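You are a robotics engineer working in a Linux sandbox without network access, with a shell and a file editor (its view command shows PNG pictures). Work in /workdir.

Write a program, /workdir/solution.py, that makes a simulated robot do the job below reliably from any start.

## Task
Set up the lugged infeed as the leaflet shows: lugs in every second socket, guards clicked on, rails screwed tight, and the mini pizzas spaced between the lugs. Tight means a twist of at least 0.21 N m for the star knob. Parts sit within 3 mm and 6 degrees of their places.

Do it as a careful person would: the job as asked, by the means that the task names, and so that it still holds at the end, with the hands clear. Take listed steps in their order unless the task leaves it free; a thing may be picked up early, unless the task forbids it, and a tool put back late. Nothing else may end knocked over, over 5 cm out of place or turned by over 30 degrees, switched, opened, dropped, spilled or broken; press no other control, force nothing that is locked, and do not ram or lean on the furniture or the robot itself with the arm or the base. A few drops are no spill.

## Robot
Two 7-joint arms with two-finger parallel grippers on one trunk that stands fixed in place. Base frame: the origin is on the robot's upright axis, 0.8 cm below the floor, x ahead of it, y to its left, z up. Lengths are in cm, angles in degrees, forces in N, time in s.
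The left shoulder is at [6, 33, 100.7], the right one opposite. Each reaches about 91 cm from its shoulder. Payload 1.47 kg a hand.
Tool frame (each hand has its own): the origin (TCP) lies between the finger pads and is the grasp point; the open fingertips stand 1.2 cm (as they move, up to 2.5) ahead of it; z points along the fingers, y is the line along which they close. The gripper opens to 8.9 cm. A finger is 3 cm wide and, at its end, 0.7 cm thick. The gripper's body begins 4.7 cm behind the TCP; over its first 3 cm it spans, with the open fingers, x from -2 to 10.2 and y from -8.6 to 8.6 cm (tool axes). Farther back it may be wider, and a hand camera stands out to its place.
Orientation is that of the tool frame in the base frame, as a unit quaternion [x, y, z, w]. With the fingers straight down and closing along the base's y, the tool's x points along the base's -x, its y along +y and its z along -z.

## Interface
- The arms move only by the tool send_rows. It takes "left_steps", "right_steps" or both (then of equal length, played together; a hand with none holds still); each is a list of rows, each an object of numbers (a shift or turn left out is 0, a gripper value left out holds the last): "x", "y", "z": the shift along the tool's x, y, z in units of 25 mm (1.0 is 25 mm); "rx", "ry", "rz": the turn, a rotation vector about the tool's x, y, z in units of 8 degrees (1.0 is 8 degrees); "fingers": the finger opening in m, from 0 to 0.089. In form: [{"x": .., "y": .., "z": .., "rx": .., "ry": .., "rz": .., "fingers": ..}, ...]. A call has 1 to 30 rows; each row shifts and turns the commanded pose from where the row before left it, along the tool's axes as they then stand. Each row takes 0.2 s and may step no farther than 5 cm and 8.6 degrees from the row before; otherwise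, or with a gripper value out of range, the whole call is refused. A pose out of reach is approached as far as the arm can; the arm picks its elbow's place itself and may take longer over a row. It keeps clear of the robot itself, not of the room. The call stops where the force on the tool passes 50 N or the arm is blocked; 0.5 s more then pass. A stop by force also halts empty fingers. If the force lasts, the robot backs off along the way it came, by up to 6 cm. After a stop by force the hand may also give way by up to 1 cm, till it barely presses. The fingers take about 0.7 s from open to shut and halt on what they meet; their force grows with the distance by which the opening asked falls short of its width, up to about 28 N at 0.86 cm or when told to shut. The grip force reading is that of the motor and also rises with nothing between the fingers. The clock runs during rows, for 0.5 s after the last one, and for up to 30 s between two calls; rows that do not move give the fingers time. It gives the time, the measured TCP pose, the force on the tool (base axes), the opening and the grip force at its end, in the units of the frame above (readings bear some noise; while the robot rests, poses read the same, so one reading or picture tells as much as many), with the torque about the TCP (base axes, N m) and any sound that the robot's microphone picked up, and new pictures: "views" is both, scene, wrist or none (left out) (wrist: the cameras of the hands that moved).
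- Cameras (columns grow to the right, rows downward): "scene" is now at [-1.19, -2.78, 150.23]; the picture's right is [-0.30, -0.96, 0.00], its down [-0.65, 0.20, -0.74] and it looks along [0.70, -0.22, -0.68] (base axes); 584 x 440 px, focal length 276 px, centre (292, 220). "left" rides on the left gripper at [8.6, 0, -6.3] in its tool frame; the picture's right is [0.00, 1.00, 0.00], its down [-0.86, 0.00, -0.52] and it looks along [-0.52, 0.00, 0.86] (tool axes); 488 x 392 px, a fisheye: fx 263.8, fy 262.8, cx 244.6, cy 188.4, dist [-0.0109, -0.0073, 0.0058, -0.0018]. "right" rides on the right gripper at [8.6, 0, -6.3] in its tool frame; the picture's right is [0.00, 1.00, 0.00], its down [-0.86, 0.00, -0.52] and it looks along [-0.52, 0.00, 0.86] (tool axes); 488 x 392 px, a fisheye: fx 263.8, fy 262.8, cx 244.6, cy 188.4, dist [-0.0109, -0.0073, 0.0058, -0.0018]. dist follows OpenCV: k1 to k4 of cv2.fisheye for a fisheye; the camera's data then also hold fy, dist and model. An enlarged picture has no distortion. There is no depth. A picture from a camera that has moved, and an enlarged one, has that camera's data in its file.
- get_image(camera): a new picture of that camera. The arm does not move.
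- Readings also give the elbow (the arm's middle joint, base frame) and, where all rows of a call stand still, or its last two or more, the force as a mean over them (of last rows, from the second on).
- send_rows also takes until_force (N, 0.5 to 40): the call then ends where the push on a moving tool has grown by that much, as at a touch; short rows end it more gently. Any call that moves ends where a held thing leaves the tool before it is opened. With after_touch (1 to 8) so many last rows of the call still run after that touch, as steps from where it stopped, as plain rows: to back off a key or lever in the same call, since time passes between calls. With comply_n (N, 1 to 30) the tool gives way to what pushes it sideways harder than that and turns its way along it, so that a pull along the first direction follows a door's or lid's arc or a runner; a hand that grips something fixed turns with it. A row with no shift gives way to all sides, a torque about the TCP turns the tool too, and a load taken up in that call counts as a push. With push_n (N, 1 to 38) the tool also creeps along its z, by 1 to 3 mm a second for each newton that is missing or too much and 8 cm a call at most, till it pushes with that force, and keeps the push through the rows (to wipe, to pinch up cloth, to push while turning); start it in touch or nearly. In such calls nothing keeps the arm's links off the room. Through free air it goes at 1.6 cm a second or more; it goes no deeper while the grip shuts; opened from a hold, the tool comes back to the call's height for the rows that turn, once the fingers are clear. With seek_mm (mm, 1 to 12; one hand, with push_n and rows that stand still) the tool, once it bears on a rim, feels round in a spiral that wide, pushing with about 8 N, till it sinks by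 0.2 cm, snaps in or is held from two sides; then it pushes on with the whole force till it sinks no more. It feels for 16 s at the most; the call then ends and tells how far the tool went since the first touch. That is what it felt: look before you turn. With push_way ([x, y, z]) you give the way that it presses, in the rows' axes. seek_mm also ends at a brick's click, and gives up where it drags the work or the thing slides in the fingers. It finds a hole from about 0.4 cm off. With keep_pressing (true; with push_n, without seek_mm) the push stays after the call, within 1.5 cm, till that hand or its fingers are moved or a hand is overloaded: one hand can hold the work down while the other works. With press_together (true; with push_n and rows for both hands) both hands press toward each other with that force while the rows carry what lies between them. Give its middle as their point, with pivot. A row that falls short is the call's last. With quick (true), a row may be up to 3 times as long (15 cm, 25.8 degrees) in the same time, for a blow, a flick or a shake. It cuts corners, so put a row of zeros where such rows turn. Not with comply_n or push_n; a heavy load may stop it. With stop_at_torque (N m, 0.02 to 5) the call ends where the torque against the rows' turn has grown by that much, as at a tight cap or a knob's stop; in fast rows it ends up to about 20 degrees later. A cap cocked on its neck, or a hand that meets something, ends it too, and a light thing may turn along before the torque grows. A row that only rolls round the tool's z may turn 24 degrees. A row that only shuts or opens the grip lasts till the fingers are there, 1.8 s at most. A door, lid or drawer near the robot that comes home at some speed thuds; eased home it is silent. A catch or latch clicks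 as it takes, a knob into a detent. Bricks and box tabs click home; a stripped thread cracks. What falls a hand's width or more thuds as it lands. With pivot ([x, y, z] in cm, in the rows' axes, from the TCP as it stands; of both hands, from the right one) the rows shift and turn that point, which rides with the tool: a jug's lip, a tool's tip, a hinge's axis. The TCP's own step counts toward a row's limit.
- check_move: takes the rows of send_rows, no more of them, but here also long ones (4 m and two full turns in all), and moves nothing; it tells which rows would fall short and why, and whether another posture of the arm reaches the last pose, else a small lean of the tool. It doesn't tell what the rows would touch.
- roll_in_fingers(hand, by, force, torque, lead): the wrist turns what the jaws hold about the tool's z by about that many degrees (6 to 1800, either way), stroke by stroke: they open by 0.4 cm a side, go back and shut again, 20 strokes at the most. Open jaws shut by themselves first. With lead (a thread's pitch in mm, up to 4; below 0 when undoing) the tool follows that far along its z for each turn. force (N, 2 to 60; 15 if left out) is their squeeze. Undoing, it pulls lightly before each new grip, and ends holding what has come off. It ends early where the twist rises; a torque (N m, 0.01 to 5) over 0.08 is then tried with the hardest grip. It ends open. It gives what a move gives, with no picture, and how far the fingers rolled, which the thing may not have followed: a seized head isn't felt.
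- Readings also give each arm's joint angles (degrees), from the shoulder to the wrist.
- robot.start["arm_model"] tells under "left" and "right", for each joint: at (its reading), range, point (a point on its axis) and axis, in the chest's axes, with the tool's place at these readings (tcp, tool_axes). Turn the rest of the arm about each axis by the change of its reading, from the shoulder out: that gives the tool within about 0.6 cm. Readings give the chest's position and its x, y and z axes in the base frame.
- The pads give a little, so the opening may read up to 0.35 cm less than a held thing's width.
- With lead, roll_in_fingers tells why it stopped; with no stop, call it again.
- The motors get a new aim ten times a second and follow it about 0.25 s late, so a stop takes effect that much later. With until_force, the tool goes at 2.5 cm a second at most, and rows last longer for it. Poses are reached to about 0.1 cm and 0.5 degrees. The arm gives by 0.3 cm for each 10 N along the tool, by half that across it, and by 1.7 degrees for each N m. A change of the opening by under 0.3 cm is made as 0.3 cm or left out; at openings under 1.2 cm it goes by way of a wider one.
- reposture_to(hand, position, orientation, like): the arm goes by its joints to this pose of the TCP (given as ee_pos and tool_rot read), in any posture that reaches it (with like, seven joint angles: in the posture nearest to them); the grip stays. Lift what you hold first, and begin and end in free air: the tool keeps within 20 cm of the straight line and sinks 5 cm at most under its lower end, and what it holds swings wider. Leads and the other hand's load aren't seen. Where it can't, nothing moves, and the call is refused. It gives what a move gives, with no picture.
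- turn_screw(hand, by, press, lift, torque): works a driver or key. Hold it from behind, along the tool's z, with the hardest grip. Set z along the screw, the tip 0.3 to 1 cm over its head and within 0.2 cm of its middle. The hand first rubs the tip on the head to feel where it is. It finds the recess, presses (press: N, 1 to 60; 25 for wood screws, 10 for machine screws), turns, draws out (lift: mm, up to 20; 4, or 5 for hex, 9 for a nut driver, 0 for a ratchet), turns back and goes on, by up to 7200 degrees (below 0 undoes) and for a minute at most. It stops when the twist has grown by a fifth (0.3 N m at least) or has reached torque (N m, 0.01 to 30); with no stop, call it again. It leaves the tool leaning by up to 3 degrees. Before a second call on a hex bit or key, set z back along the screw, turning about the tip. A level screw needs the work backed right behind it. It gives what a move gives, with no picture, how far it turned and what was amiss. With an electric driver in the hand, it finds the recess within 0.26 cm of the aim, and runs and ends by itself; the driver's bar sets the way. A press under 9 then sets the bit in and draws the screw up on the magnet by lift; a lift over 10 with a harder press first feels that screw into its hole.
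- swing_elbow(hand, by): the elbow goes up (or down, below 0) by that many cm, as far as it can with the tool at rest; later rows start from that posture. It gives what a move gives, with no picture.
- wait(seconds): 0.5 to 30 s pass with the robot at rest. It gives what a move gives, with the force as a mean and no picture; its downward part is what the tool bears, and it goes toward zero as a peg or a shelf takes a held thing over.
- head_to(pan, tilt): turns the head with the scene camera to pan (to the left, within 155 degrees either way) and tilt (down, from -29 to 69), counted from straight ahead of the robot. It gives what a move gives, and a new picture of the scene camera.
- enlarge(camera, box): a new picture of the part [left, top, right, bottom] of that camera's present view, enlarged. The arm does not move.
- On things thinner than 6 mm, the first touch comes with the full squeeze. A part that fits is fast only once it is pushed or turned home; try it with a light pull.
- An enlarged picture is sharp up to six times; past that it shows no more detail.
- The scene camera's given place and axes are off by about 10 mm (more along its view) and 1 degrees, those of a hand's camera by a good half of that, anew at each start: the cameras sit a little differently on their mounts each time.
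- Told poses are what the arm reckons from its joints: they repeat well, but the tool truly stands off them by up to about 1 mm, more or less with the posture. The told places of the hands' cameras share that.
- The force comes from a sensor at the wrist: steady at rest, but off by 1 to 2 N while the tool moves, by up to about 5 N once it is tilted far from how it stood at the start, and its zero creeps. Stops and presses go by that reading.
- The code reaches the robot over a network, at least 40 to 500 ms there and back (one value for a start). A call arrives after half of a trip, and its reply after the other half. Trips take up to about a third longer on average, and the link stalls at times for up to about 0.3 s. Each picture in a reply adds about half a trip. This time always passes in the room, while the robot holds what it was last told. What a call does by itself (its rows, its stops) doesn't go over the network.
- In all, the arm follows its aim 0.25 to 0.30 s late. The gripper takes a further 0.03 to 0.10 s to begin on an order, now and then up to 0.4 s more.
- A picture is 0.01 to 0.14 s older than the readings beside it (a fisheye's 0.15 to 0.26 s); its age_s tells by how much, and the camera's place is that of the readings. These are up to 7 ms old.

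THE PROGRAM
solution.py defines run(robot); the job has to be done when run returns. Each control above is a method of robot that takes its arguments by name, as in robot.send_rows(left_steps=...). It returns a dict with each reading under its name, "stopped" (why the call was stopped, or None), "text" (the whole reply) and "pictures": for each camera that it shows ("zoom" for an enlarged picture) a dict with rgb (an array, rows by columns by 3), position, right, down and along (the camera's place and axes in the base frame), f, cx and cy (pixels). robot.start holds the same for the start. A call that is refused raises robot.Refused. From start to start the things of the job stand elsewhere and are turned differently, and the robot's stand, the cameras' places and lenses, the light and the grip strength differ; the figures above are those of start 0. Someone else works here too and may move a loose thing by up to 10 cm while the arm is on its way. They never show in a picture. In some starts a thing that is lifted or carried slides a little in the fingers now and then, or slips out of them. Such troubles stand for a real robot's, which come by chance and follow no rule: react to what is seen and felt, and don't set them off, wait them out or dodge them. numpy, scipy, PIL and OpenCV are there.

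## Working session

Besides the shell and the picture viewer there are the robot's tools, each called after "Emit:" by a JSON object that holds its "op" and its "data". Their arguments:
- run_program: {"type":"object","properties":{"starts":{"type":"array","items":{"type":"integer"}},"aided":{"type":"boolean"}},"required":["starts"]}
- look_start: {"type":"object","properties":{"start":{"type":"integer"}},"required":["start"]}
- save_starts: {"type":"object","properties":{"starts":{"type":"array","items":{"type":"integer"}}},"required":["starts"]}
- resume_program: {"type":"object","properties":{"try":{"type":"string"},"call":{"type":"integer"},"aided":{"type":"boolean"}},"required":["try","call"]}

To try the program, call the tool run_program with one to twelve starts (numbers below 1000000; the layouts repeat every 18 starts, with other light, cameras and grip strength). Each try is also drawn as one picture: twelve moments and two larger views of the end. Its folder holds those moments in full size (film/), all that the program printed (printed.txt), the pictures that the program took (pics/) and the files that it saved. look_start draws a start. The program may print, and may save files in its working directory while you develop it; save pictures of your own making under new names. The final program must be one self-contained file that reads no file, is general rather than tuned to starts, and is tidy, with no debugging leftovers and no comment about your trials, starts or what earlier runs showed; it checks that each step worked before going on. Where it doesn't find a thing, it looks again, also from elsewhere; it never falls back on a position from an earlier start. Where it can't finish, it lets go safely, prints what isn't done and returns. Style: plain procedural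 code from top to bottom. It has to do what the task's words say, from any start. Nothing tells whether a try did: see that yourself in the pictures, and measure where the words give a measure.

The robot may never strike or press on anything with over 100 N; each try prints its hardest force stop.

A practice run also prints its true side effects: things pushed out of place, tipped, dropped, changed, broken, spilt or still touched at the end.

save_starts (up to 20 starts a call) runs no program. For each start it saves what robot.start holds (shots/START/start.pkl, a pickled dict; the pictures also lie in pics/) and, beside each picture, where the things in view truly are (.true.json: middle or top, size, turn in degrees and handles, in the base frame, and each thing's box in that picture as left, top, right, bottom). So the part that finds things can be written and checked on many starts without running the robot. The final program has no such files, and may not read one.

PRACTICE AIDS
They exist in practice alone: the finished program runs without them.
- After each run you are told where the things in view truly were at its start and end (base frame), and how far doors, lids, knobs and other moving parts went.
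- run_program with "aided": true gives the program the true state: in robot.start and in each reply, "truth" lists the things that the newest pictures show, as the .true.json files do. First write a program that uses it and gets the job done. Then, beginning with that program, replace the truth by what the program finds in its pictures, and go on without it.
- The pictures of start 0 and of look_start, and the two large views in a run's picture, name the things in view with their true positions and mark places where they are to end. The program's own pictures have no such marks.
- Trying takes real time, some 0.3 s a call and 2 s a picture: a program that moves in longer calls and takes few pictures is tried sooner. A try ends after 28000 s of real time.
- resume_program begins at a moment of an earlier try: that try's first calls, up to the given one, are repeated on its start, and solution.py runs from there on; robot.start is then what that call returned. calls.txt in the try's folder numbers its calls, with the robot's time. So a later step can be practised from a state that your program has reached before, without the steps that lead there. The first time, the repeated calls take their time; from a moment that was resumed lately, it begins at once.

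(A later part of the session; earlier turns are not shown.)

```bash
cd /workdir; cat src/g_rails.py src/x_run.py; cat dev/hooks.py
```

```text
# ---------------------------------------------------------------- handling the rails

RAIL_HOVER = 2.7
EASY_ROLL, MOST_ROLL = 18, 26


def bar_pinch(heading, pitch, roll):
    """A grip across the middle of the bar, with the tool rolled about the bar to reach farther."""
    middle = (0, 0, 0.75 + 0.35 * abs(np.sin(np.radians(roll))))
    pose = frame(middle, (roll, 0, 0)) @ tool_pose((0, 0, 0), heading, lean(pitch, 0))
    lowest = apply(pose, gripper_solids(2.6)[:2])[..., 2].min()
    return SimpleNamespace(pose=pose @ frame((0, 0, (0.1 - lowest) / pose[2, 2])), middle=middle,
                           roll=roll, width=1.4, opening=2.6, cost=abs(roll) + 0.2 * abs(pitch))


def tab_pinch(x, heading, pitch):
    """A grip across a tab, whose sides stay square to the pads however far the tool leans."""
    slant = 1.5 * np.sin(np.radians(pitch))
    tip = (x, -2.6 - slant * (heading < 0), 0.1 + slant)
    pose = tool_pose(tip, heading, lean(pitch, heading)) @ frame((0, 0, -tip_ahead(4.2)))
    return SimpleNamespace(pose=pose, middle=tip, roll=0, width=3.0, opening=4.2, cost=pitch)


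def workable(job, rail, arm, tool, opening):
    return (effort(arm, tool, RAIL_HOVER) < np.inf and
            clearance(obstacles(job, rail), apply(raised(tool, 0.3), gripper_points(opening))) > 0.3)


def first_holds(job, rail, pose, pinches):
    """The arms and pinches that work on the rail at a pose, the easiest first."""
    options = sorted(product(job.arms, pinches), key=lambda option: option[1].cost + 0.1 * effort(
        option[0], pose @ option[1].pose, RAIL_HOVER))
    return ((arm, pinch) for arm, pinch in options if workable(job, rail, arm, pose @ pinch.pose, pinch.opening))


def rail_legs(job, rail, way, pinches, end_for):
    """The ways to take the rail to an end pose, where the tool is rolled as little as it can be."""
    for arm, pinch in first_holds(job, rail, rail.pose, pinches):
        for roll in sorted(range(-MOST_ROLL, MOST_ROLL + 1, 2), key=abs)[:1 if way is drag_rail else None]:
            tool = end_for(arm) @ turned(pinch.pose, (roll - pinch.roll, 0, 0), pinch.middle)
            if workable(job, rail, arm, tool, pinch.opening):
                yield SimpleNamespace(arm=arm, pinch=pinch, way=way, end=end_for(arm), tool=arm.bed @ tool)


def rail_routes(job, rail, goal):
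    """A rail is dragged within easy reach, carried to the deck, and from there set on its studs."""
    rolls = range(-MOST_ROLL, MOST_ROLL + 1, 2)
    if abs(rail.pose[1, 3] - goal[1, 3]) < 1.5 and norm(turn_of(inv(goal) @ rail.pose)) < 3:
        pinches = [bar_pinch(*style) for style in product((0, 180), PITCHES[:11], rolls)]
        yield from rail_legs(job, rail, seat_rail, pinches, lambda arm: goal)
    lifts = [bar_pinch(heading, 0, roll) for heading, roll in product((0, 180), rolls)]
    drags = [tab_pinch(*style) for style in product((-STUD_X, STUD_X), (90, -90), range(0, 56, 4))]

    def strain(pose):
        roll = next((pinch.cost for _, pinch in first_holds(job, rail, pose, lifts)), np.inf)
        return max(roll, EASY_ROLL - 4) + 0.3 * distance(pose, rail.pose)

    present = strain(rail.pose)
    if present > EASY_ROLL:
        (x, y), yaw = rail.pose[:2, 3], 180 * round(yaw_of(rail.pose) / 180)
        places = [upright((x + np.sign(x) * shift, new_y, TABLE_Z), yaw) for shift, new_y in
                  product(range(0, 15, 2), np.arange(11.8 if yaw else 15.2, 18, 0.9))]
        for cost, place in sorted(((strain(place), place) for place in places), key=lambda pair: pair[0]):
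            if cost < present - 3:
                yield from rail_legs(job, rail, drag_rail, drags, lambda arm: place)
    yield from rail_legs(job, rail, carry_rail, lifts, lambda arm: shifted(goal, (10 * arm.side, 0.18 * goal[1, 3], 0)))


def survey_rail(arm, rail):
    """Measures a rail from high enough to see both its ends."""
    hover_over(arm, rail.pose[:3, 3], 25)
    quality, pose = measure([look(arm)], RAIL, arm.bed @ rail.pose, (1, 1, 3))
    if quality < 0.4:
        raise Mishap("the rail is not where it was")
    rail.pose = inv(arm.bed) @ pose


def pinch_rail(arm, rail, pinch):
    """Feels for the surface beside the rail with the fingertips, and shuts them."""
    tool = arm.bed @ rail.pose @ pinch.pose
    go(arm, within_reach(arm, raised(tool, HOVER)), pinch.opening)
    strip = box(pinch.middle[0] + np.linspace(-2.5, 2.5, 9), (0.2,), (1.5,))
    if greenness(*colours_at(look(arm), arm.bed @ rail.pose, strip).T + 5)[1].mean() < 0.5:
        raise Mishap("the rail is not where it was")
    settle(arm, raised(tool, RAIL_HOVER))
    if lower(arm, tool, 3, 0.6) > 0.35:
        raise Mishap("the fingers met something")
    move(arm, arm.aim @ frame((0, 0, 0.6 * np.tan(np.radians(abs(pinch.roll))) - 0.1)))
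    close_on(arm, pinch.width)


def drag_rail(arm, leg):
    if not move(arm, raised(leg.tool, arm.aim[2, 3] + 0.1 - leg.tool[2, 3]), 0.4, until_force=15):
        raise Mishap("the rail is stuck")


def carry_rail(arm, leg):
    """Lifts the rail just over the lugs, turns it round there if need be, and lays it on the deck."""
    heading = heading_and_swing(leg.tool)[0]
    half_turns = round((heading_and_swing(arm.aim)[0] - heading) / 180)
    places = apply(arm.bed, box((leg.end[0, 3],), (2, 0, -2, -4), (7.3,)))
    over = next((place for place in places if half_turns and reaches(arm, tool_pose(place, 0))), places[-1])
    move(arm, within_reach(arm, raised(arm.aim, 3)), 0.3)
    for pose in (tool_pose(over, heading + 180 * half_turns), tool_pose(over, heading), raised(leg.tool, 2)):
        travel(arm, within_reach(arm, pose), CARRY_HEIGHT, 2)
    lower(arm, leg.tool, 4, 0.8)


def seat_rail(arm, leg):
    move(arm, raised(arm.aim, RAIL_HOVER), 0.5)
    move(arm, raised(leg.tool, RAIL_HOVER), 1)
    feel_in(arm, leg.tool, STUD_TOP - DECK_Z, 0.35, 3, (-2, -1, 0, 1, 2))


def fit_rail(job, goal, side):
    """Brings the rail from one side of the table to its goal and checks that it lies there."""
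    for _ in range(12):
        rail = find(job, RAIL, upright((25 * side, 17, 0)))
        arm = nearest_arm(job, rail.pose[:3, 3])
        try:
            survey_rail(arm, rail)
            ends = apply(inv(goal) @ rail.pose, box(STUD_X, (0,), (0,))) - box(STUD_X, (0,), (0,))
            if np.all(np.abs(ends) < (0.6, 0.35, 0.6)):
                rail.pose, rail.fitted = goal, True
                return
            leg = next(rail_routes(job, rail, goal), None)
            if leg is None:
                raise Unfinished("no hand can get at a rail")
            arm = leg.arm
            pinch_rail(arm, rail, leg.pinch)
            leg.way(arm, leg)
            rail.pose, rail.placed = leg.end, True
            let_go(arm, leg.pinch.opening)
        except (Mishap, job.robot.Refused) as trouble:
            recover(job, arm, rail, trouble)
    raise Unfinished("a rail could not be fitted")


# ---------------------------------------------------------------- the job

def get_ready(job):
    """Finds and measures the infeed, and surveys the parts around it."""
    bed = find_bed(job.robot, job.hands)
    for arm in job.hands:
        arm.bed = bed
    for arm in job.hands[::-1]:
        if norm((apply(bed, (10 * arm.side, 0, 0)) - arm.shoulder)[:2]) < 80:
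            calibrate(arm)
            job.arms.append(arm)
    if not job.arms:
        raise Unfinished("the infeed is out of reach")
    for x, y in LOOKOUTS[6::-1]:
        view, bed = look_down(job, x, y)
        if not job.fixtures:
            note_board(job, view, bed)
        note_parts(job, view, bed)


def fit_lugs(job):
    find(job, LUG, np.eye(4))
    lugs = np.array([part.pose[:3, 3] for part in job.parts if part.kind is LUG])
    middle, half = (lugs.max(0) + lugs.min(0)) / 2, np.ptp(lugs, axis=0)[:2] / 2 + 2.6
    job.fixtures.append((upright(middle), half, 0, TABLE_Z + 2))
    for x in SOCKET_XS[::-2]:
        fit(job, LUG, upright((x, 0, LUG_SEAT)))


def fit_guards(job):
    for x in (BLOCK_X, -BLOCK_X):
        fit(job, GUARD, upright((x, 0, DECK_Z)))


def fit_rails(job):
    near_side = nearest_arm(job, (0, 0, 0)).side
    fit_rail(job, upright((0, RAIL_Y, DECK_Z), 180), near_side)
    fit_rail(job, upright((0, -RAIL_Y, DECK_Z)), -near_side)


def fit_knobs(job):
    for x, y in product((STUD_X, -STUD_X), (STUD_Y, -STUD_Y)):
        fit(job, KNOB, upright((x, y, KNOB_SEAT)))


def still_at(job, part, goal):
    """Whether a part that only lies in its place is still there; if not, it counts as loose again."""
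    arm = nearest_arm(job, goal[:3, 3])
    part.fitted = False
    try:
        inspect(job, arm, part)
        part.fitted = distance(part.pose, goal) < 0.24
    except Mishap as trouble:
        recover(job, arm, part, trouble)
    return part.fitted


def place_pizzas(job):
    """Sets a pizza between each two lugs, the toppings in turn, and looks them all over at the end."""
    goals = [upright((x, 0, DECK_Z)) for x in SOCKET_XS[1::2]]
    pizzas = [None] * len(goals)
    for _ in range(4):
        gaps = [k for k, goal in enumerate(goals) if not (pizzas[k] and still_at(job, pizzas[k], goal))]
        if not gaps:
            return
        for k in gaps:
            pizzas[k] = fit(job, PIZZA, goals[k], "spinach" if k % 2 else "pepperoni")
    raise Unfinished("the pizzas did not stay in their places")


def run(robot):
    left, right = hands = [make_arm(robot, name) for name in SHOULDERS]
    left.other, right.other = right, left
    job = SimpleNamespace(robot=robot, hands=hands, arms=[], parts=[], fixtures=[], ghosts=[],
                          astray=None, random=np.random.default_rng(0))
    steps = {"lugs": fit_lugs, "guards": fit_guards, "rails": fit_rails,
             "star knobs": fit_knobs, "pizzas": place_pizzas}
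    try:
        get_ready(job)
        for name in list(steps):
            steps[name](job)
            del steps[name]
        print("The infeed is set up.")
    except (Unfinished, Mishap, robot.Refused) as trouble:
        print(f"Stopped, since {trouble}. Not done: {', '.join(steps)}.")
    for arm in hands:
        with suppress(Mishap, robot.Refused):
            if not arm.parked:
                set_down(arm)
                park(arm)


# ==== DEV HOOKS
import pickle as _pk, time as _tm, traceback as _tb, builtins as _bi
np.set_printoptions(suppress=True,precision=2,linewidth=220)
class _S: drop=None; drops={}; t=0; n=0; depth=0; truth=None; f=None; job=None; views=0
def note(*a):
    if _S.f is None: _S.f=open('log.txt','w')
    _bi.print(f'{_S.n:4d} {_S.t:6.0f} '+' '*_S.depth,*a,file=_S.f,flush=True)
def print(*a): note('PRINT',*a); _bi.print(_S.n,*a)
def _p(P): return f'({P[0,3]:.2f},{P[1,3]:.2f},{P[2,3]:.2f} y{yaw_of(P):.1f} t{tilt_of(P):.1f})'
def _f(x):
    if isinstance(x,np.ndarray): return _p(x) if x.shape==(4,4) else (str(x) if x.size<8 else 'arr')
    if isinstance(x,SimpleNamespace):
        if hasattr(x,'name'): return x.name+''.join(f'#{i}' for i,k in enumerate(FALLEN) if k is x)
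        if hasattr(x,'kind'): return _f(x.kind)+_p(x.pose)+(f'?{x.quality:.2f}' if getattr(x,'doubtful',0) else '')
        if hasattr(x,'grasp'): return f'leg[{x.arm.name} c{x.cost:.0f} {_f(x.grasp)} end{_p(x.end)} {x.final} {getattr(x,"stroke","")}]' if hasattr(x,'end') else f'any[{x.arm.name} c{x.cost:.0f} {_f(x.grasp)} w{x.grasp.opening}]'
        if hasattr(x,'pinch'): return f'rleg[{x.way.__name__} {x.arm.name} {x.pinch.middle[0]} c{x.pinch.cost} r{x.pinch.roll} end{_p(x.end)}]'
        if hasattr(x,'width'): return f'grasp{_p(x.pose)}'
        return '.'
    if isinstance(x,(float,np.floating)): return f'{x:.2f}'
    if isinstance(x,tuple): return '('+','.join(map(_f,x))+')'
    if isinstance(x,list): return f'list{len(x)}'
    return str(x)[:40]
def _state(a): return f'at{_p(inv(a.bed)@a.pose)} F{a.force@a.bed[:3,:3]} T{a.torque@a.bed[:3,:3]} w{a.opening} g{a.squeeze} J{np.round(a.joints).astype(int)}'
def _wrap(name,state=False,pre=False,post=None):
    g=globals()
    if name not in g: return
    fn=g[name]
    def w(*a,**k):
        args=' '.join(map(_f,a))+' '+' '.join(f'{q}={_f(v)}' for q,v in k.items())
        if pre: note('>',name,args)
        _S.depth+=1
        try: r=fn(*a,**k)
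        finally: _S.depth-=1
        if not pre or r is not None: note(name,'' if pre else args,'->',_f(r),_state(a[0]) if state else '')
        if post: post(r,*a)
        return r
    g[name]=w
class _R:
    def __init__(s,r): s.r=r; s.start=r.start; s.Refused=r.Refused
    def __getattr__(s,n):
        def call(**k):
            _S.n+=1
            cut=None
            if _S.drop and n=='send_rows':
                key=[q for q in k if q.endswith('_steps')][0]; rows=k[key]; cut=int(_S.rng.integers(0,len(rows)))
                k[key]=rows[:cut+2]; rows[cut]['fingers']=min(.089,_S.drop/100+.012); _S.drop=None
            try: r=getattr(s.r,n)(**k)
            except s.r.Refused as e: note('REFUSED',n,e); raise
            if cut is not None: r=dict(r,stopped=f'stopped in row {cut+1}: FORCED the held thing left the tool')
            _S.t=r.get('time',_S.t); _S.truth=r.get('truth',_S.truth)
            h=[l for l in r['text'].splitlines() if l.startswith('heard')]
            if h: note('HEARD',h)
            if r['stopped'] and 'as much as was asked' not in r['stopped']: note('STOP',r['stopped'][:150])
            return r
        return call
_ALL=KINDS+FALLEN
def _pp(p): return p and dict(vars(p),kind=[k is p.kind for k in _ALL].index(True))
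def _save(job,name):
    arms=[dict({k:v for k,v in vars(a).items() if k not in('robot','other')},lens=dict(a.lens,rgb=np.zeros(a.lens['rgb'].shape[:2]+(0,)))) for a in job.hands]
    _pk.dump(dict(arms=arms,use=[a.name for a in job.arms],fixtures=job.fixtures,parts=[*map(_pp,job.parts)],ghosts=[*map(_pp,job.ghosts)],astray=_pp(job.astray)),open(name,'wb'))
def _load(robot):
    import base64,zlib
    d=_pk.loads(zlib.decompress(base64.b64decode(_JOB))); arms=[SimpleNamespace(**a,robot=robot) for a in d['arms']]
    arms[0].other,arms[1].other=arms[1],arms[0]
    for a in arms: take_readings(a,robot.start); a.aim=a.pose; a.parked=a.parked and not _MID
    U=lambda p:p and SimpleNamespace(**dict(p,kind=_ALL[p['kind']]))
    return SimpleNamespace(random=np.random.default_rng(0),robot=robot,hands=arms,arms=[a for n in d['use'] for a in arms if a.name==n],fixtures=d['fixtures'],astray=U(d['astray']),ghosts=[*map(U,d['ghosts'])],parts=[*map(U,d['parts'])])
_find=find
def find(job,*a):
    _S.job=job; _save(job,f'job{_S.n}.pkl'); return _find(job,*a)
def _view(v,arm,pic):
    _pk.dump(dict(n=_S.n,hand=arm.name,mount=arm.mount,gain=arm.gain,bed=arm.bed,camera=arm.camera,opening=arm.opening,truth=_S.truth,pic=dict(pic,rgb=cv2.imencode('.png',pic['rgb'])[1])),open('views.pkl','ab'))
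def _truth(r,arm,part,*a):
    note('    now',_f(part))
    T=[t for t in _S.truth or [] if part.kind.name in t['name']]
    if T:
        t=min(T,key=lambda t:norm(t['centre']-(arm.bed@part.pose)[:3,3])); note('    true',apply(inv(arm.bed),t['centre']),round(t['yaw']-yaw_of(arm.bed),1),t['tilt'])
_hv=hand_view
def hand_view(arm,pic):
    v=_hv(arm,pic); _view(v,arm,pic); return v
_ms=measure
def measure(*a,**k):
    r=_ms(*a,**k); _S.q=r[0]; return r
for _n in ('fit','pick','put','press_guard','screw_knob','fit_rail','drag_rail','carry_rail','seat_rail','pinch_rail','free','dislodge','slide_pizza'): _wrap(_n,pre=True)
for _n in ('lower','twist','close_on','travel','go','let_go'): _wrap(_n,state=True)
for _n in ('route','any_grasp','find_bed','bed_in_scene','held_twist'): _wrap(_n)
_wrap('survey_rail',post=lambda r,*a:(note('    q',round(_S.q,2)),_truth(r,*a)))
_wrap('inspect',post=lambda r,j,*a:(note('    q',round(_S.q,2)),_truth(r,*a)))
_wrap('feel_deck',pre=True); _wrap('look_down'); _wrap('best_posture'); _wrap('examine',post=lambda r,j,p,*_:_truth(r,j.arms[0],p)); _wrap('start_thread',pre=True)
_wrap('adjust',post=lambda r,a,S,*_:note('    ',[len(s[1]) for s in S],a.mount[:3,3],turn_of(a.mount),_p(a.bed),round(yaw_of(a.bed),2)))
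_wrap('note_parts',post=lambda r,job,*a:note('    parts',*[_f(p) for p in job.parts if not p.fitted]))
_carry=carry
def carry(job,arm,part,held,tool):
    _carry(job,arm,part,held,tool); note('carried',_p(inv(arm.bed)@arm.pose@held))
    if _S.truth and part.kind.righted is None and globals().get('_INHAND'):
        look_closely(arm,apply(arm.pose@held,box(3,3,(0,4))))
        T=[t for t in _S.truth if part.kind.name in t['name'] and norm(t['centre']-arm.pose[:3,3])<6]
        if T: note('INHAND',apply(inv(arm.pose),T[0]['centre'])-apply(held,(0,0,bounds(part.kind)[1][2]/2)),T[0]['tilt'])
_tr=follow
def follow(arm,*a):
    if arm.width and _S.drops.get(_S.kind,0)>0 and _S.rng.random()<_S.p:
        _S.drops[_S.kind]-=1; _S.drop=max(arm.width,5.4*(_S.kind=='pizza'))
    return _tr(arm,*a)
_find2=find
def find(job,kind,*a): _S.kind=kind.name; return _find2(job,kind,*a)
_run=run
def run(robot):
    _S.rng=np.random.default_rng(int(robot.start['pictures']['left']['rgb'].sum()) if robot.start.get('pictures',{}).get('left') else 1); _S.drops=dict(globals().get('_DROPS',{})); _S.p=globals().get('_P',.4); _S.kind=None
    try: _run(_R(robot))
    except Exception: note(_tb.format_exc()); raise
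    note('END cpu',round(_tm.process_time()))
    if 'truth' in robot.start and _S.job:
        T=robot.get_image(camera='scene')['truth']; b=_S.job.arms[0].bed
        P={round(l[0]/5)*5:t['centre'] for t in T for l in [apply(inv(b),t['centre'])] if 'lug' in t['name'] and abs(l[1])<.5 and abs(l[2]-.9)<.4 and abs(l[0])<26}
        if len(P)>2:
            u=np.array(list(P)); A=np.linalg.lstsq(np.c_[np.ones(len(u)),u],np.array(list(P.values())),rcond=None)[0]; b=upright(A[0]-.89*UP,bearing(A[1]))
        G={'lug':[(x,0,.89) for x in SOCKET_XS[::2]],'guard':[(x,0,1.3) for x in (-28.9,28.9)],'rail':[(0,y,1.05) for y in (-5.6,5.6)],'knob':box(15,6.55,(2.07,)),'pizza':[(x,0,1.15) for x in SOCKET_XS[1::2]]}
        note('END verdict',*[f"{k}x{len(E)} {max(E)[0]:.2f}/{max(e[1] for e in E)}" for k,g in G.items() for E in [[(norm(np.subtract(g,apply(inv(b),t['centre'])),axis=1).min(),t['tilt']) for t in T if k in t['name'] and 'board' not in t['name'] and 'tray' not in t['name']]] if E])
```

```bash
cd /workdir; ls runs | tail -12; ls runs/029_start49 | head -30; cat dev/S dev/L dev/env.py dev/t_vv.py dev/resume.sh dev/drops.py dev/build.sh dev/ed.py; dev/S "rail|PRINT" 260 029_start49 | grep -v "parts " | head -60
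```

```text
027_start44
027_start46
027_start6
028_start47
029_start47
029_start48
029_start49
029_start51
029_start52
029_start53
029_start54
029_start55
calls.txt
film
film.png
job116.pkl
job136.pkl
job157.pkl
job175.pkl
job192.pkl
job213.pkl
job229.pkl
job244.pkl
job273.pkl
job302.pkl
job323.pkl
job352.pkl
job375.pkl
job430.pkl
log.txt
pics
printed.txt
solution.py
views.pkl
#!/bin/bash
# S kind width runs...
k=$1; w=$2; shift; shift
python3 /workdir/dev/summ.py "$@" | grep "^==\|$k" | grep "^==\|<" | sed -E 's/<[0-9]+ (STOP stopped in row [0-9]+: FORCED|the held thing)[^>]*>//g; s/ the part is not in the fingers./ DROP/g; s/ is not where it was./ gone/g; s/ the fingers met something./ met/g; s/\+{3,}/+/g; s/ T-?[0-9.]+[-+.0-9]+/ T/g; s/( L){4,}/ L*/g; s/( E0\.[0-5][0-9]){3,}/ e*/g; s/  +/ /g' | cut -c1-$w
#!/bin/bash
awk -v a=$2 -v b=$3 '$1>=a && $1<=b' /workdir/runs/$1/log.txt | grep -v " go \| travel \|  parts " | sed 's/  */ /g' | cut -c1-${4:-200}
import sys,glob,pickle,time,json
sys.path.insert(0,'/workdir/dev')
for _f in sorted(glob.glob('/workdir/src/[a-y]_*.py')): exec(compile(open(_f).read(),_f,'exec'))
from show import sheet
np.set_printoptions(suppress=True,precision=2,linewidth=200)
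def fake(d,mount=None):
    return SimpleNamespace(gain=np.ones(3),mount=np.eye(4) if mount is None else mount,camera=d['camera'],opening=d['opening'],name=d['hand'])
def views(run):
    f=open(f'/workdir/runs/{run}/views.pkl','rb'); V={}
    while True:
        try: d=pickle.load(f)
        except EOFError: return V
        V[d['n']]=d
def view_of(d):
    pic=dict(d['pic'],rgb=cv2.imdecode(d['pic']['rgb'],1))
    return hand_view(SimpleNamespace(gain=d['gain'],mount=d['mount'],camera=d['camera'],opening=d['opening']),pic)
def inspections(run,name):
    import re
    L=open(f'/workdir/runs/{run}/log.txt').read().splitlines()
    for i,l in enumerate(L):
        m=re.search(r'inspect \w+ '+name+r'\((\S+),(\S+),(\S+) y(\S+)',l)
        if m:
            t=re.search(r'true \[(.*)\]',L[i+3]) if i+3<len(L) else None
            yield int(l[:4]),upright([float(m[k]) for k in (1,2,3)],float(m[4])),(np.array(t[1].split(),float) if t else None)
def drawn(v,kind,pose,col=(255,0,255)):
    im=np.clip(v.rgb,0,255).astype(np.uint8).copy(); im[v.hidden]=im[v.hidden]//2+np.uint8([0,40,40])
    cv2.drawContours(im,cv2.findContours(np.uint8(silhouette(v,kind.solids,pose)),cv2.RETR_LIST,cv2.CHAIN_APPROX_NONE)[0],-1,col,1); return im
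def true_bed(V):
    b=V[max(V)]['bed']; P={}
    for d in V.values():
        for t in d['truth'] or []:
            l=apply(inv(b),t['centre'])
            if 'lug' in t['name'] and abs(l[1])<.5 and abs(l[2]-.9)<.4 and abs(l[0])<26: P[round(l[0]/5)*5]=t['centre']
    u=np.array(list(P)); A=np.linalg.lstsq(np.c_[np.ones(len(u)),u],np.array(list(P.values())),rcond=None)[0]
    return upright(A[0],bearing(A[1]))
# t_vv.py run:call,call run:call ...
exec(open('/workdir/dev/env.py').read())
ims=[]
for a in sys.argv[1:]:
    run,ns=a.split(':'); V=views(run)
    for n in map(int,ns.split(',')):
        k=min(V,key=lambda k:abs(k-n)); v=view_of(V[k]); im=np.clip(v.rgb,0,255).astype(np.uint8).copy()
        im=cv2.resize(im,(round(im.shape[1]*392/im.shape[0]),392)); cv2.putText(im,f'{run[-2:]}:{k}',(5,20),0,.7,(255,0,255),2); ims.append(im)
W=max(i.shape[1] for i in ims); ims=[np.pad(i,((0,0),(0,W-i.shape[1]),(0,0))) for i in ims]
while len(ims)%3: ims.append(ims[0]*0)
cv2.imwrite('/workdir/dev/o.png',np.vstack([np.hstack(ims[i:i+3]) for i in range(0,len(ims),3)])[...,::-1])
#!/bin/bash
# resume.sh RUN PKL script [mid]
cd /workdir; python3 - <<P
import pickle,zlib,base64,numpy as np
d=pickle.load(open('runs/$1/$2.pkl','rb'))
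open('/tmp/job.py','w').write('_MID=${4:-0}\n_JOB=%r\n'%base64.b64encode(zlib.compress(pickle.dumps(d))))
P
dev/build.sh /tmp/job.py $3


_DROPS={'lug':3,'guard':2,'rail':1,'knob':2,'pizza':2}
_P=0.45
def _tolerant(fn):
    def w(job,*a):
        try: return fn(job,*a)
        except Unfinished as e:
            print('FAILED',e); job.parts=[p for p in job.parts if p.fitted or not (p.doubtful or p.stuck or p.kind.righted or on_bed(p.pose))]; job.astray=None
            if a[0] is PIZZA: raise
    return w
fit=_tolerant(fit)
#!/bin/bash
cd /workdir; cat src/[a-y]_*.py "$@" dev/hooks.py > solution.py; python3 -c "import ast;ast.parse(open('solution.py').read())"; python3 -m pyflakes solution.py 2>/dev/null | head; wc -l solution.py
A,B,C,D,E,F,G,X=('/workdir/src/'+n+'.py' for n in ('a_base','b_views','c_bed','d_parts','e_plan','f_handle','g_rails','x_run')); H='/workdir/dev/hooks.py'
def sub(f,a,b,c=1):
    s=open(f).read(); assert a in s,(f,a); open(f,'w').write(s.replace(a,b) if c==0 else s.replace(a,b,c))
def redef(f,name,text):
    import re
    s=open(f).read(); m=re.search(r'^def '+name+r'\(.*?(?=^\S|\Z)',s[:]+'',re.S|re.M)
    i=m.start(); n=re.search(r'\n\n\n(?=\S)|\n*\Z',s[i:]); j=i+n.start()
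    open(f,'w').write(s[:i]+text.strip('\n')+s[j:] if text else s[:i]+s[j:].lstrip('\n'))
== 029_start49
```

```bash
cd /workdir; dev/L 029_start49 295 460 230; grep "parts " runs/029_start49/log.txt | sed -E 's/(lug|knob|pizza|guard)[^ ]* [^ ]* [^ ]*//g' | sed 's/  */ /g'
```

```text
 296 483 lower right (68.84,-34.49,82.55 y-1.4 t180.0) -> 0.13 at(28.82,0.03,4.93 y93.5 t179.8) F[ 0.01 -0.1 1. ] T[-0.02 -0. 0. ] w2.04 g0.1 J[ 12 40 -17 85 13 56 -8]
 299 493 HEARD ['heard: snap']
 302 496 inspect . right guard(28.90,0.00,0.30 y179.8 t0.0) -> None 
 302 496 q 0.99
 302 496 now guard(28.88,0.10,0.30 y-179.7 t0.0)
 302 496 true [28.91 0.06 1.35] 179.6 0
 302 496 fit -> guard(28.90,0.00,0.30 y0.0 t0.0) 
 302 496 > fit . guard (-28.90,0.00,0.30 y0.0 t0.0) 
 302 496 route . guard(-13.78,-11.39,-4.70 y174.0 t0.0) (-28.90,0.00,0.30 y0.0 t0.0) 0 -> leg[left c34 grasp(0.00,0.06,2.99 y-90.0 t176.0) end(-8.00,-5.30,0.30 y90.0 t0.0) False ] 
 302 496 > pick . left guard(-13.78,-11.39,-4.70 y174.0 t0.0) grasp(0.00,0.06,2.99 y-90.0 t176.0) 
 310 510 inspect . left guard(-13.78,-11.39,-4.70 y174.0 t0.0) -> None 
 310 510 q 1.0
 310 510 now guard(-13.78,-11.28,-4.70 y174.2 t0.0)
 310 510 true [-13.8 -11.26 -3.66] -5.2 0
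 313 516 close_on left 4.00 0 -> None at(-13.81,-11.38,-1.73 y84.1 t176.0) F[-0.75 0.54 -0.3 ] T[-0.06 -0.13 -0.01] w4.0 g28.1 J[ 24 38 0 100 -2 38 14]
 313 516 pick -> (-0.10,0.00,2.97 y-90.0 t176.0) 
 313 516 > put . left guard(-13.78,-11.28,-4.70 y174.2 t0.0) (-0.10,0.00,2.97 y-90.0 t176.0) leg[left c34 grasp(0.00,0.06,2.99 y-90.0 t176.0) end(-8.00,-5.30,0.30 y90.0 t0.0) False ] 
 317 523 carried (-7.94,-5.34,3.13 y89.9 t0.2)
 320 528 lower left (66.56,2.93,81.03 y-94.8 t176.0) 3 0.40 -> 0.00 at(-7.97,-5.25,3.27 y-0.1 t176.0) F[-0.64 0.45 -0.1 ] T[-0.09 -0.09 0. ] w4.0 g27.9 J[ 14 51 18 69 -12 60 -64]
 322 530 let_go left 5.20 -> None at(-8.37,-5.34,7.22 y-0.1 t175.9) F[-0.93 0.32 -0.8 ] T[-0.05 -0.14 0. ] w5.2 g0.0 J[ 14 48 18 68 -11 64 -64]
 323 530 inspect . left guard(-8.00,-5.30,0.30 y89.9 t0.0) -> None 
 323 530 q 0.99
 323 530 now guard(-7.73,-5.22,0.30 y89.7 t0.0)
 323 530 true [-7.78 -5.24 1.34] 269.8 0
 323 530 route . guard(-7.73,-5.22,0.30 y89.7 t0.0) (-28.90,0.00,0.30 y0.0 t0.0) 0 -> leg[left c4 grasp(0.00,0.00,2.76 y0.0 t180.0) end(-28.90,0.00,0.30 y0.0 t0.0) True 0] 
 323 530 > pick . left guard(-7.73,-5.22,0.30 y89.7 t0.0) grasp(0.00,0.00,2.76 y0.0 t180.0) 
 328 536 inspect . left guard(-7.73,-5.22,0.30 y89.7 t0.0) -> None 
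 328 536 q 1.0
 328 536 now guard(-7.78,-5.34,0.30 y89.7 t0.0)
 328 536 true [-7.78 -5.24 1.34] 269.8 0
 330 541 close_on left 5.00 0 -> None at(-7.71,-5.33,3.15 y89.7 t179.8) F[-0.86 0.63 -0.6 ] T[-0.08 -0.13 0. ] w5.0 g27.7 J[26 52 2 66 -2 62 22]
 330 541 pick -> (-0.02,0.00,2.85 y0.0 t179.8) 
 330 541 > put . left guard(-7.78,-5.34,0.30 y89.7 t0.0) (-0.02,0.00,2.85 y0.0 t179.8) leg[left c4 grasp(0.00,0.00,2.76 y0.0 t180.0) end(-28.90,0.00,0.30 y0.0 t0.0) True 0] 
 333 548 carried (-28.84,0.04,4.76 y0.3 t0.1)
 336 554 lower left (73.57,23.19,80.91 y-94.8 t179.8) 10 -> 0.78 at(-28.91,0.04,3.93 y-0.0 t179.7) F[-1.43 0.28 -0.1 ] T[-0.07 -0.12 0.02] w5.0 g27.6 J[ 0 54 15 63 -14 65 -80]
 339 559 lower left (73.44,23.20,80.91 y-94.8 t179.8) 10 -> 0.09 at(-28.92,-0.05,3.24 y-0.0 t179.5) F[-2.45 0.5 4.9 ] T[-0.04 -0.08 0. ] w5.0 g28.1 J[ -1 54 15 64 -14 63 -80]
 341 561 let_go left 6.20 -> None at(-28.75,-0.19,6.91 y0.1 t179.7) F[-0.66 0.65 -0.4 ] T[-0.08 -0.09 0.01] w6.21 g0.1 J[ -1 51 16 63 -13 68 -80]
 341 561 > press_guard left (-28.90,0.00,0.30 y0.0 t0.0) 
 346 571 lower left (73.58,23.21,82.56 y-8.2 t180.0) -> 0.17 at(-28.82,-0.00,4.97 y86.7 t179.8) F[-0.63 0.35 0.9 ] T[-0.08 -0.08 0. ] w2.01 g0.2 J[ 8 52 1 63 0 65 0]
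 349 580 HEARD ['heard: snap']
 352 583 inspect . left guard(-28.90,0.00,0.30 y-0.0 t0.0) -> None 
 352 583 q 1.0
 352 583 now guard(-28.88,-0.07,0.30 y0.0 t0.0)
 352 583 true [-28.89 0.02 1.34] 179.8 0
 352 583 fit -> guard(-28.90,0.00,0.30 y0.0 t0.0) 
 352 583 > fit_rail . (0.00,3.75,0.30 y180.0 t0.0) 1 
 358 589 survey_rail left rail(-31.32,13.50,-4.70 y-176.4 t0.0) -> None 
 358 589 q 0.88
 358 589 now rail(-31.33,13.60,-4.70 y-176.5 t0.0)
 358 589 true [-26.69 15.76 -3.96] 183.8 0
 358 589 > pinch_rail left rail(-31.33,13.60,-4.70 y-176.5 t0.0) grasp(15.00,-2.04,2.88 y-90.0 t140.0) 
 367 603 lower left (89.71,39.45,75.94 y-1.3 t140.0) 3 0.60 -> -0.07 at(-46.50,14.65,-1.89 y93.5 t139.9) F[-1.06 0.71 -0.3 ] T[ 0.03 -0.1 -0.12] w4.17 g0.0 J[ -7 75 5 49 4 16 -12]
 369 605 PRINT Trying again, since the part is not in the fingers.
 371 608 let_go left 2.30 -> None at(-46.33,11.95,1.22 y93.6 t139.8) F[-1.26 0.7 -0.8 ] T[ 0.02 -0.13 -0.14] w2.28 g0.0 J[ -8 63 6 68 4 10 -13]
 375 612 look_down . -31.29 13.55 -> (.,(71.18,-5.59,77.76 y-94.8 t0.0)) 
 375 612 note_parts . . (71.18,-5.59,77.76 y-94.8 t0.0) -> None 
 385 624 best_posture list3 (71.18,-5.59,77.76 y-94.8 t0.0) rail(-26.62,13.88,-4.70 y-176.5 t0.0)?0.99 -> (0.98,(-26.64,13.86,-4.70 y-176.5 t0.0),rail) 
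 385 624 examine . rail(-26.62,13.88,-4.70 y-176.5 t0.0)?0.99 0.66 -> None 
 385 624 now rail(-26.64,13.86,-4.70 y-176.5 t0.0)
 385 624 true [-26.74 15.82 -3.95] 183.6 0
 388 628 look_down . -34 19 -> (.,(71.18,-5.59,77.76 y-94.8 t0.0)) 
 388 628 note_parts . . (71.18,-5.59,77.76 y-94.8 t0.0) -> None 
 391 632 look_down . -24 17 -> (.,(71.18,-5.59,77.76 y-94.8 t0.0)) 
 391 632 note_parts . . (71.18,-5.59,77.76 y-94.8 t0.0) -> None 
 400 644 best_posture list3 (71.18,-5.59,77.76 y-94.8 t0.0) rail(-26.66,13.91,-4.70 y-176.5 t0.0)?1.00 -> (0.98,(-26.67,13.87,-4.70 y-176.5 t0.0),rail) 
 400 644 examine . rail(-26.66,13.91,-4.70 y-176.5 t0.0)?1.00 0.66 -> None 
 400 644 now rail(-26.67,13.87,-4.70 y-176.5 t0.0)
 400 644 true [-26.74 15.82 -3.95] 183.6 0
 403 647 look_down . -20 0 -> (.,(71.18,-5.59,77.76 y-94.8 t0.0)) 
 403 647 note_parts . . (71.18,-5.59,77.76 y-94.8 t0.0) -> None 
 406 651 look_down . -39 -4 -> (.,(71.18,-5.59,77.76 y-94.8 t0.0)) 
 406 651 note_parts . . (71.18,-5.59,77.76 y-94.8 t0.0) -> None 
 415 662 best_posture list3 (71.18,-5.59,77.76 y-94.8 t0.0) rail(-31.00,13.47,-4.70 y-176.3 t0.0)?0.63 -> (0.89,(-29.81,13.59,-4.42 y-176.6 t4.8),rail) 
 415 662 examine . rail(-31.00,13.47,-4.70 y-176.3 t0.0)?0.63 0.66 -> None 
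 415 662 now rail(-29.82,13.66,-4.70 y-176.6 t0.0)
 415 662 true [-26.74 15.82 -3.95] 183.6 0
 418 665 survey_rail left rail(-26.67,13.87,-4.70 y-176.5 t0.0) -> None 
 418 665 q 1.0
 418 665 now rail(-26.67,13.88,-4.70 y-176.5 t0.0)
 418 665 true [-26.69 15.76 -3.96] 183.8 0
 418 665 > pinch_rail left rail(-26.67,13.88,-4.70 y-176.5 t0.0) grasp(15.00,-2.04,2.88 y-90.0 t140.0) 
 425 678 lower left (89.61,34.78,75.94 y-1.3 t140.0) 3 0.60 -> -0.09 at(-41.76,14.92,-1.91 y93.7 t139.9) F[-1.05 0.61 -0.1 ] T[ 0.03 -0.1 -0.12] w4.23 g0.1 J[-3 74 3 52 0 14 -4]
 427 680 close_on left 3.00 -> None at(-41.75,14.81,-1.79 y93.7 t139.9) F[-0.54 0.46 -1. ] T[ 0.03 0.17 -0.13] w2.99 g27.7 J[-3 73 3 53 0 14 -4]
 427 680 > drag_rail left rleg[w left 15.0 c40 r0 end(-34.67,12.70,-4.70 y-180.0 t0.0)] 
 430 689 let_go left 4.20 -> None at(-49.74,12.21,1.34 y90.0 t139.9) F[-1.07 0.81 -1. ] T[ 0.01 -0.12 -0.14] w4.17 g0.0 J[-16 66 14 62 0 14 -19]
 435 694 survey_rail left rail(-29.82,13.66,-4.70 y-176.6 t0.0) -> None 
 435 694 q 0.87
 435 694 now rail(-29.80,13.02,-4.70 y-179.8 t0.0)
 435 694 true [-34.75 14.89 -3.96] 180.8 0
 435 694 PRINT Stopped, since no hand can get at a rail. Not done: rails, star knobs, pizzas.
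 437 697 let_go left 10.07 -> None at(-29.91,7.01,14.58 y90.1 t155.2) F[-0.86 0.73 -0.6 ] T[-0.05 -0.12 -0.08] w8.87 g0.0 J[ 7 42 0 72 -2 40 4]
 439 700 END cpu 43
 439 700 END verdict lugx6 0.09/0 guardx2 0.08/0 railx2 36.34/0 knobx1 17.40/0 pizzax5 34.35/0
 95 134 note_parts . . (71.17,-5.68,77.75 y-94.6 t0.0) -> None 
 95 134 parts 
 98 138 note_parts . . (71.17,-5.68,77.75 y-94.6 t0.0) -> None 
 98 138 parts 
 101 144 note_parts . . (71.17,-5.68,77.75 y-94.6 t0.0) -> None 
 101 144 parts 
 104 150 note_parts . . (71.17,-5.68,77.75 y-94.6 t0.0) -> None 
 104 150 parts 
 110 163 note_parts . . (71.18,-5.59,77.76 y-94.8 t0.0) -> None 
 110 163 parts 
 113 168 note_parts . . (71.18,-5.59,77.76 y-94.8 t0.0) -> None 
 113 168 parts 
 116 173 note_parts . . (71.18,-5.59,77.76 y-94.8 t0.0) -> None 
 116 173 parts rail(-31.32,13.50,-4.70 y-176.4 t0.0) 
 375 612 note_parts . . (71.18,-5.59,77.76 y-94.8 t0.0) -> None 
 375 612 parts rail(-26.62,13.88,-4.70 y-176.5 t0.0)?0.99
 388 628 note_parts . . (71.18,-5.59,77.76 y-94.8 t0.0) -> None 
 388 628 parts rail(-26.64,13.86,-4.70 y-176.5 t0.0) 
 391 632 note_parts . . (71.18,-5.59,77.76 y-94.8 t0.0) -> None 
 391 632 parts rail(-26.66,13.91,-4.70 y-176.5 t0.0)?1.00
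 403 647 note_parts . . (71.18,-5.59,77.76 y-94.8 t0.0) -> None 
 403 647 parts rail(-26.67,13.87,-4.70 y-176.5 t0.0) 
 406 651 note_parts . . (71.18,-5.59,77.76 y-94.8 t0.0) -> None 
 406 651 parts rail(-26.67,13.87,-4.70 y-176.5 t0.0) rail(-31.00,13.47,-4.70 y-176.3 t0.0)?0.63
```

```bash
cd /workdir; grep -n "fit_rail" runs/029_start51/log.txt; dev/L 029_start51 295 480 200 | head -90
```

```text
304: 333    545  > fit_rail . (0.00,3.75,0.30 y180.0 t0.0) 1 
344: 395    641  > fit_rail . (0.00,-3.75,0.30 y0.0 t0.0) -1 
 296 478 let_go right 6.20 -> None at(28.87,-0.02,6.93 y0.2 t179.7) F[-0.38 -0.23 -0.5 ] T[ 0.04 -0.06 -0.01] w6.21 g0.0 J[ -5 27 -5 100 3 54 83]
 296 478 > press_guard right (28.90,0.00,0.30 y0.0 t0.0) 
 301 487 lower right (62.92,-42.56,83.59 y-9.5 t180.0) -> 0.15 at(28.83,0.02,4.95 y84.4 t179.7) F[-0.28 -0.22 0.6 ] T[ 0.01 -0.03 0. ] w2.01 g0.2 J[-16 29 8 100 -5 51 4]
 303 493 HEARD ['heard: snap']
 306 496 inspect . right guard(28.90,0.00,0.30 y0.1 t0.0) -> None 
 306 496 q 1.0
 306 496 now guard(28.91,-0.06,0.30 y0.5 t0.0)
 306 496 true [28.94 -0.02 1.31] 180.1 0
 306 496 fit -> guard(28.90,0.00,0.30 y0.0 t0.0) 
 306 496 > fit . guard (-28.90,0.00,0.30 y0.0 t0.0) 
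 306 496 route . guard(-15.59,-14.59,-4.70 y-150.9 t0.0) (-28.90,0.00,0.30 y0.0 t0.0) 0 -> leg[left c4 grasp(0.00,0.00,2.76 y180.0 t180.0) end(-28.90,0.00,0.30 y180.0 t0.0) True 0] 
 306 496 > pick . left guard(-15.59,-14.59,-4.70 y-150.9 t0.0) grasp(0.00,0.00,2.76 y180.0 t180.0) 
 313 506 inspect . left guard(-15.59,-14.59,-4.70 y-150.9 t0.0) -> None 
 313 506 q 1.0
 313 506 now guard(-15.61,-14.43,-4.70 y-151.2 t0.0)
 313 506 true [-15.65 -14.6 -3.85] 29.1 0
 315 511 close_on left 5.00 0 -> None at(-15.56,-14.42,-1.86 y28.6 t179.9) F[ 0.06 -0.8 0.6 ] T[ 0.13 -0. -0.02] w5.01 g27.5 J[ 32 31 2 110 -1 40 -31]
 315 511 pick -> (-0.04,0.00,2.84 y180.0 t179.9) 
 315 511 > put . left guard(-15.61,-14.43,-4.70 y-151.2 t0.0) (-0.04,0.00,2.84 y180.0 t179.9) leg[left c4 grasp(0.00,0.00,2.76 y180.0 t180.0) end(-28.90,0.00,0.30 y180.0 t0.0) True 0] 
 318 518 carried (-28.81,-0.02,4.58 y179.8 t0.1)
 321 524 lower left (67.22,15.12,81.99 y-94.1 t179.9) 10 -> 0.11 at(-28.73,0.01,3.25 y-0.2 t179.9) F[ 1.61 -2.79 4.7 ] T[ 0.07 0.02 -0.01] w5.01 g27.9 J[ 14 42 2 82 -2 57 -77]
 323 527 let_go left 6.20 -> None at(-28.77,-0.06,6.94 y-0.2 t179.8) F[ 0.07 -1. 0.4 ] T[ 0.16 0.02 -0.01] w6.21 g0.2 J[ 14 39 3 80 -2 61 -77]
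 323 527 > press_guard left (-28.90,0.00,0.30 y180.0 t0.0) 
 328 536 lower left (67.22,15.17,83.65 y-16.2 t180.0) -> 0.08 at(-28.84,0.00,4.88 y77.8 t180.0) F[ 0.54 -0.56 0.9 ] T[ 0.1 0.07 -0.01] w2.01 g0.0 J[ 24 41 -10 81 8 59 -4]
 330 542 HEARD ['heard: snap']
 333 545 inspect . left guard(-28.90,0.00,0.30 y179.8 t0.0) -> None 
 333 545 q 1.0
 333 545 now guard(-28.89,0.02,0.30 y179.9 t0.0)
 333 545 true [-28.83 -0.01 1.25] 0.1 0
 333 545 fit -> guard(-28.90,0.00,0.30 y0.0 t0.0) 
 333 545 > fit_rail . (0.00,3.75,0.30 y180.0 t0.0) 1 
 339 553 look_down . 24 17 -> (.,(64.99,-13.73,78.79 y-94.1 t0.0)) 
 339 553 note_parts . . (64.99,-13.73,78.79 y-94.1 t0.0) -> None 
 343 561 survey_rail right rail(22.75,21.08,-4.70 y-0.0 t0.0) -> None 
 343 561 q 1.0
 343 561 now rail(22.91,21.05,-4.70 y-0.0 t0.0)
 343 561 true [23.05 19.21 -3.99] 0.1 0
 343 561 > pinch_rail right rail(22.91,21.05,-4.70 y-0.0 t0.0) grasp(0.00,-0.63,3.04 y180.0 t164.0) 
 352 575 lower right (83.72,-38.04,77.13 y85.8 t164.0) 3 0.60 -> -0.15 at(22.92,20.43,-1.81 y179.9 t164.0) F[-0.29 -0.12 0.7 ] T[ 0.05 -0.05 -0.02] w2.55 g0.1 J[ -4 71 1 43 -1 50 -89]
 354 576 close_on right 1.40 -> None at(22.92,20.42,-1.86 y180.0 t164.2) F[-0.12 0.29 1.5 ] T[-0.05 0.01 -0.01] w1.44 g27.9 J[ -4 71 1 43 -1 50 -89]
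 354 576 > carry_rail right rleg[w right 0 c16.0 r16 end(10.00,4.42,0.30 y180.0 t0.0)] 
 363 594 lower right (68.69,-24.02,82.22 y-94.1 t180.0) 4 0.80 -> -0.06 at(9.98,4.39,3.37 y0.5 t179.2) F[-0.19 -0.21 -1.6 ] T[ 0.01 0.22 -0.01] w1.2 g27.4 J[ 27 44 -26 83 22 58 89]
 365 596 let_go right 2.60 -> None at(10.02,4.33,7.37 y0.4 t179.6) F[-0.28 -0.22 -0.5 ] T[ 0.04 -0.05 0.01] w2.55 g0.1 J[ 28 41 -27 81 20 63 91]
 369 600 survey_rail right rail(10.00,4.42,0.30 y180.0 t0.0) -> None 
 369 600 q 0.99
 369 600 now rail(9.79,4.42,0.30 y-179.3 t0.0)
 369 600 true [9.94 6.34 1.01] 180.1 0
 369 600 > pinch_rail right rail(9.79,4.42,0.30 y-179.3 t0.0) grasp(0.00,0.00,2.59 y0.0 t180.0) 
 376 612 lower right (68.69,-23.82,81.68 y86.6 t180.0) 3 0.60 -> -0.07 at(9.78,4.42,2.82 y-179.4 t179.8) F[-0.27 -0.42 0.5 ] T[ 0.01 -0.04 0.01] w2.61 g0.0 J[ 7 41 2 84 -2 56 -77]
 378 614 close_on right 1.40 -> None at(9.76,4.43,2.90 y-179.5 t179.8) F[-0.19 -0.21 -0.2 ] T[ 0.02 -0.04 -0.03] w1.2 g28.0 J[ 7 41 2 84 -2 56 -77]
 378 614 > seat_rail right rleg[w right 0 c0.0 r0 end(0.00,3.75,0.30 y180.0 t0.0)] 
 383 625 lower right (68.73,-14.00,81.68 y85.9 t180.0) 3 -> 0.43 at(-0.07,3.71,3.32 y-179.9 t179.7) F[-1.08 -0.28 -3.1 ] T[ 0.01 -0.05 0.05] w1.2 g27.9 J[ 14 45 4 75 -2 59 -68]
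 386 628 lower right (68.60,-13.99,81.68 y85.9 t180.0) 3 -> 1.41 at(0.06,3.70,4.30 y-179.9 t179.8) F[ 0.01 -0.2 -2.1 ] T[0.05 0.11 0. ] w1.2 g27.9 J[ 14 44 4 75 -3 60 -68]
 389 633 lower right (68.74,-13.87,81.68 y85.9 t180.0) 3 -> 0.02 at(-0.16,3.73,2.91 y179.9 t179.8) F[-0.19 -0.11 -2.1 ] T[ 0.03 0.09 -0.02] w1.2 g27.9 J[ 14 46 4 76 -3 59 -67]
 391 636 let_go right 2.60 -> None at(-0.11,3.64,6.89 y179.9 t180.0) F[-0.09 -0.21 -0.3 ] T[ 0.03 -0.01 0.01] w2.55 g0.1 J[ 14 43 4 74 -3 64 -67]
 395 641 survey_rail right rail(0.00,3.75,0.30 y180.0 t0.0) -> None 
 395 641 q 0.98
 395 641 now rail(-0.24,3.75,0.30 y-179.7 t0.0)
 395 641 true [0.06 5.73 1.01] 180.1 0
 395 641 > fit_rail . (0.00,-3.75,0.30 y0.0 t0.0) -1 
 401 650 look_down . -24 17 -> (.,(65.13,-13.66,78.85 y-94.1 t0.0)) 
 401 650 note_parts . . (65.13,-13.66,78.85 y-94.1 t0.0) -> None 
 405 658 survey_rail left rail(-26.08,17.60,-4.70 y8.2 t0.0) -> None 
 405 658 q 1.0
 405 658 now rail(-26.06,17.58,-4.70 y8.2 t0.0)
 405 658 true [-25.66 15.66 -4.05] 8.1 0
 405 658 > pinch_rail left rail(-26.06,17.58,-4.70 y8.2 t0.0) grasp(-15.00,-3.09,2.73 y90.0 t168.0) 
 414 671 lower left (80.41,25.81,76.88 y4.1 t168.0) 3 0.60 -> -0.15 at(-40.54,12.49,-2.12 y98.2 t168.3) F[ 0.49 -1.17 1.1 ] T[ 0.11 0.07 -0.01] w4.17 g0.1 J[ 7 64 -3 54 1 50 10]
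 416 674 close_on left 3.00 -> None at(-40.54,12.40,-2.00 y98.2 t168.2) F[ 0.31 -1.58 1.1 ] T[ 0.18 -0.08 -0.19] w3.0 g27.8 J[ 7 64 -3 55 1 50 10]
 416 674 > drag_rail left rleg[w left -15.0 c12 r0 end(-36.06,15.20,-4.70 y0.0 t0.0)] 
 419 682 let_go left 4.20 -> None at(-51.08,11.17,2.06 y90.1 t167.8) F[ 0.09 -1.2 0.5 ] T[0.17 0.02 0. ] w4.17 g0.2 J[-3 57 1 60 1 51 -8]
 424 687 survey_rail left rail(-36.06,15.20,-4.70 y0.0 t0.0) -> None 
 424 687 q 0.98
 424 687 now rail(-36.35,15.26,-4.70 y0.3 t0.0)
 424 687 true [-36.01 13.3 -4.05] 0.1 0
 424 687 > pinch_rail left rail(-36.35,15.26,-4.70 y0.3 t0.0) grasp(0.00,-0.54,3.00 y0.0 t166.0) 
 431 700 lower left (82.44,21.53,77.15 y-93.9 t166.0) 3 0.60 -> -0.19 at(-36.32,14.71,-1.89 y0.5 t166.3) F[ 0.9 -1.34 1.5 ] T[0.1 0.12 0.01] w2.55 g0.1 J[ 9 71 1 41 -3 54 -84]
 433 702 close_on left 1.40 -> None at(-36.33,14.68,-1.93 y0.4 t166.4) F[ 0.57 -0.96 1.3 ] T[0.04 0.15 0.07] w1.41 g27.4 J[ 9 72 1 41 -3 54 -84]
 433 702 > carry_rail left rleg[w left 0 c14.0 r14 end(-10.00,-4.42,0.30 y0.0 t0.0)] 
 435 706 STOP stopped in row 6 (left hand): the held thing left the tool; the commanded pose is now the measured one
 436 708 PRINT Trying again, since the part is not in the fingers.
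 438 710 let_go left 2.30 -> None at(-33.66,11.80,11.64 y0.2 t166.6) F[ 0.8 -1.35 0.9 ] T[0.17 0.12 0.02] w2.28 g0.2 J[ 10 53 2 53 -3 61 -82]
 442 714 look_down . -33.62 13.23 -> (.,(65.13,-13.66,78.85 y-94.1 t0.0)) 
 442 714 note_parts . . (65.13,-13.66,78.85 y-94.1 t0.0) -> None 
 451 726 best_posture list3 (65.13,-13.66,78.85 y-94.1 t0.0) rail(-36.14,20.16,-4.70 y180.0 t0.0)?0.56 -> (0.96,(-36.16,20.08,-4.70 y179.9 t0.0),rail) 
 451 726 examine . rail(-36.14,20.16,-4.70 y180.0 t0.0)?0.56 0.66 -> None 
 451 726 now rail(-36.16,20.08,-4.70 y179.9 t0.0)
 451 726 true [-36.01 22.19 -3.99] 0.1 180
 454 730 survey_rail left rail(-36.16,20.08,-4.70 y179.9 t0.0) -> None 
 454 730 q 1.0
```

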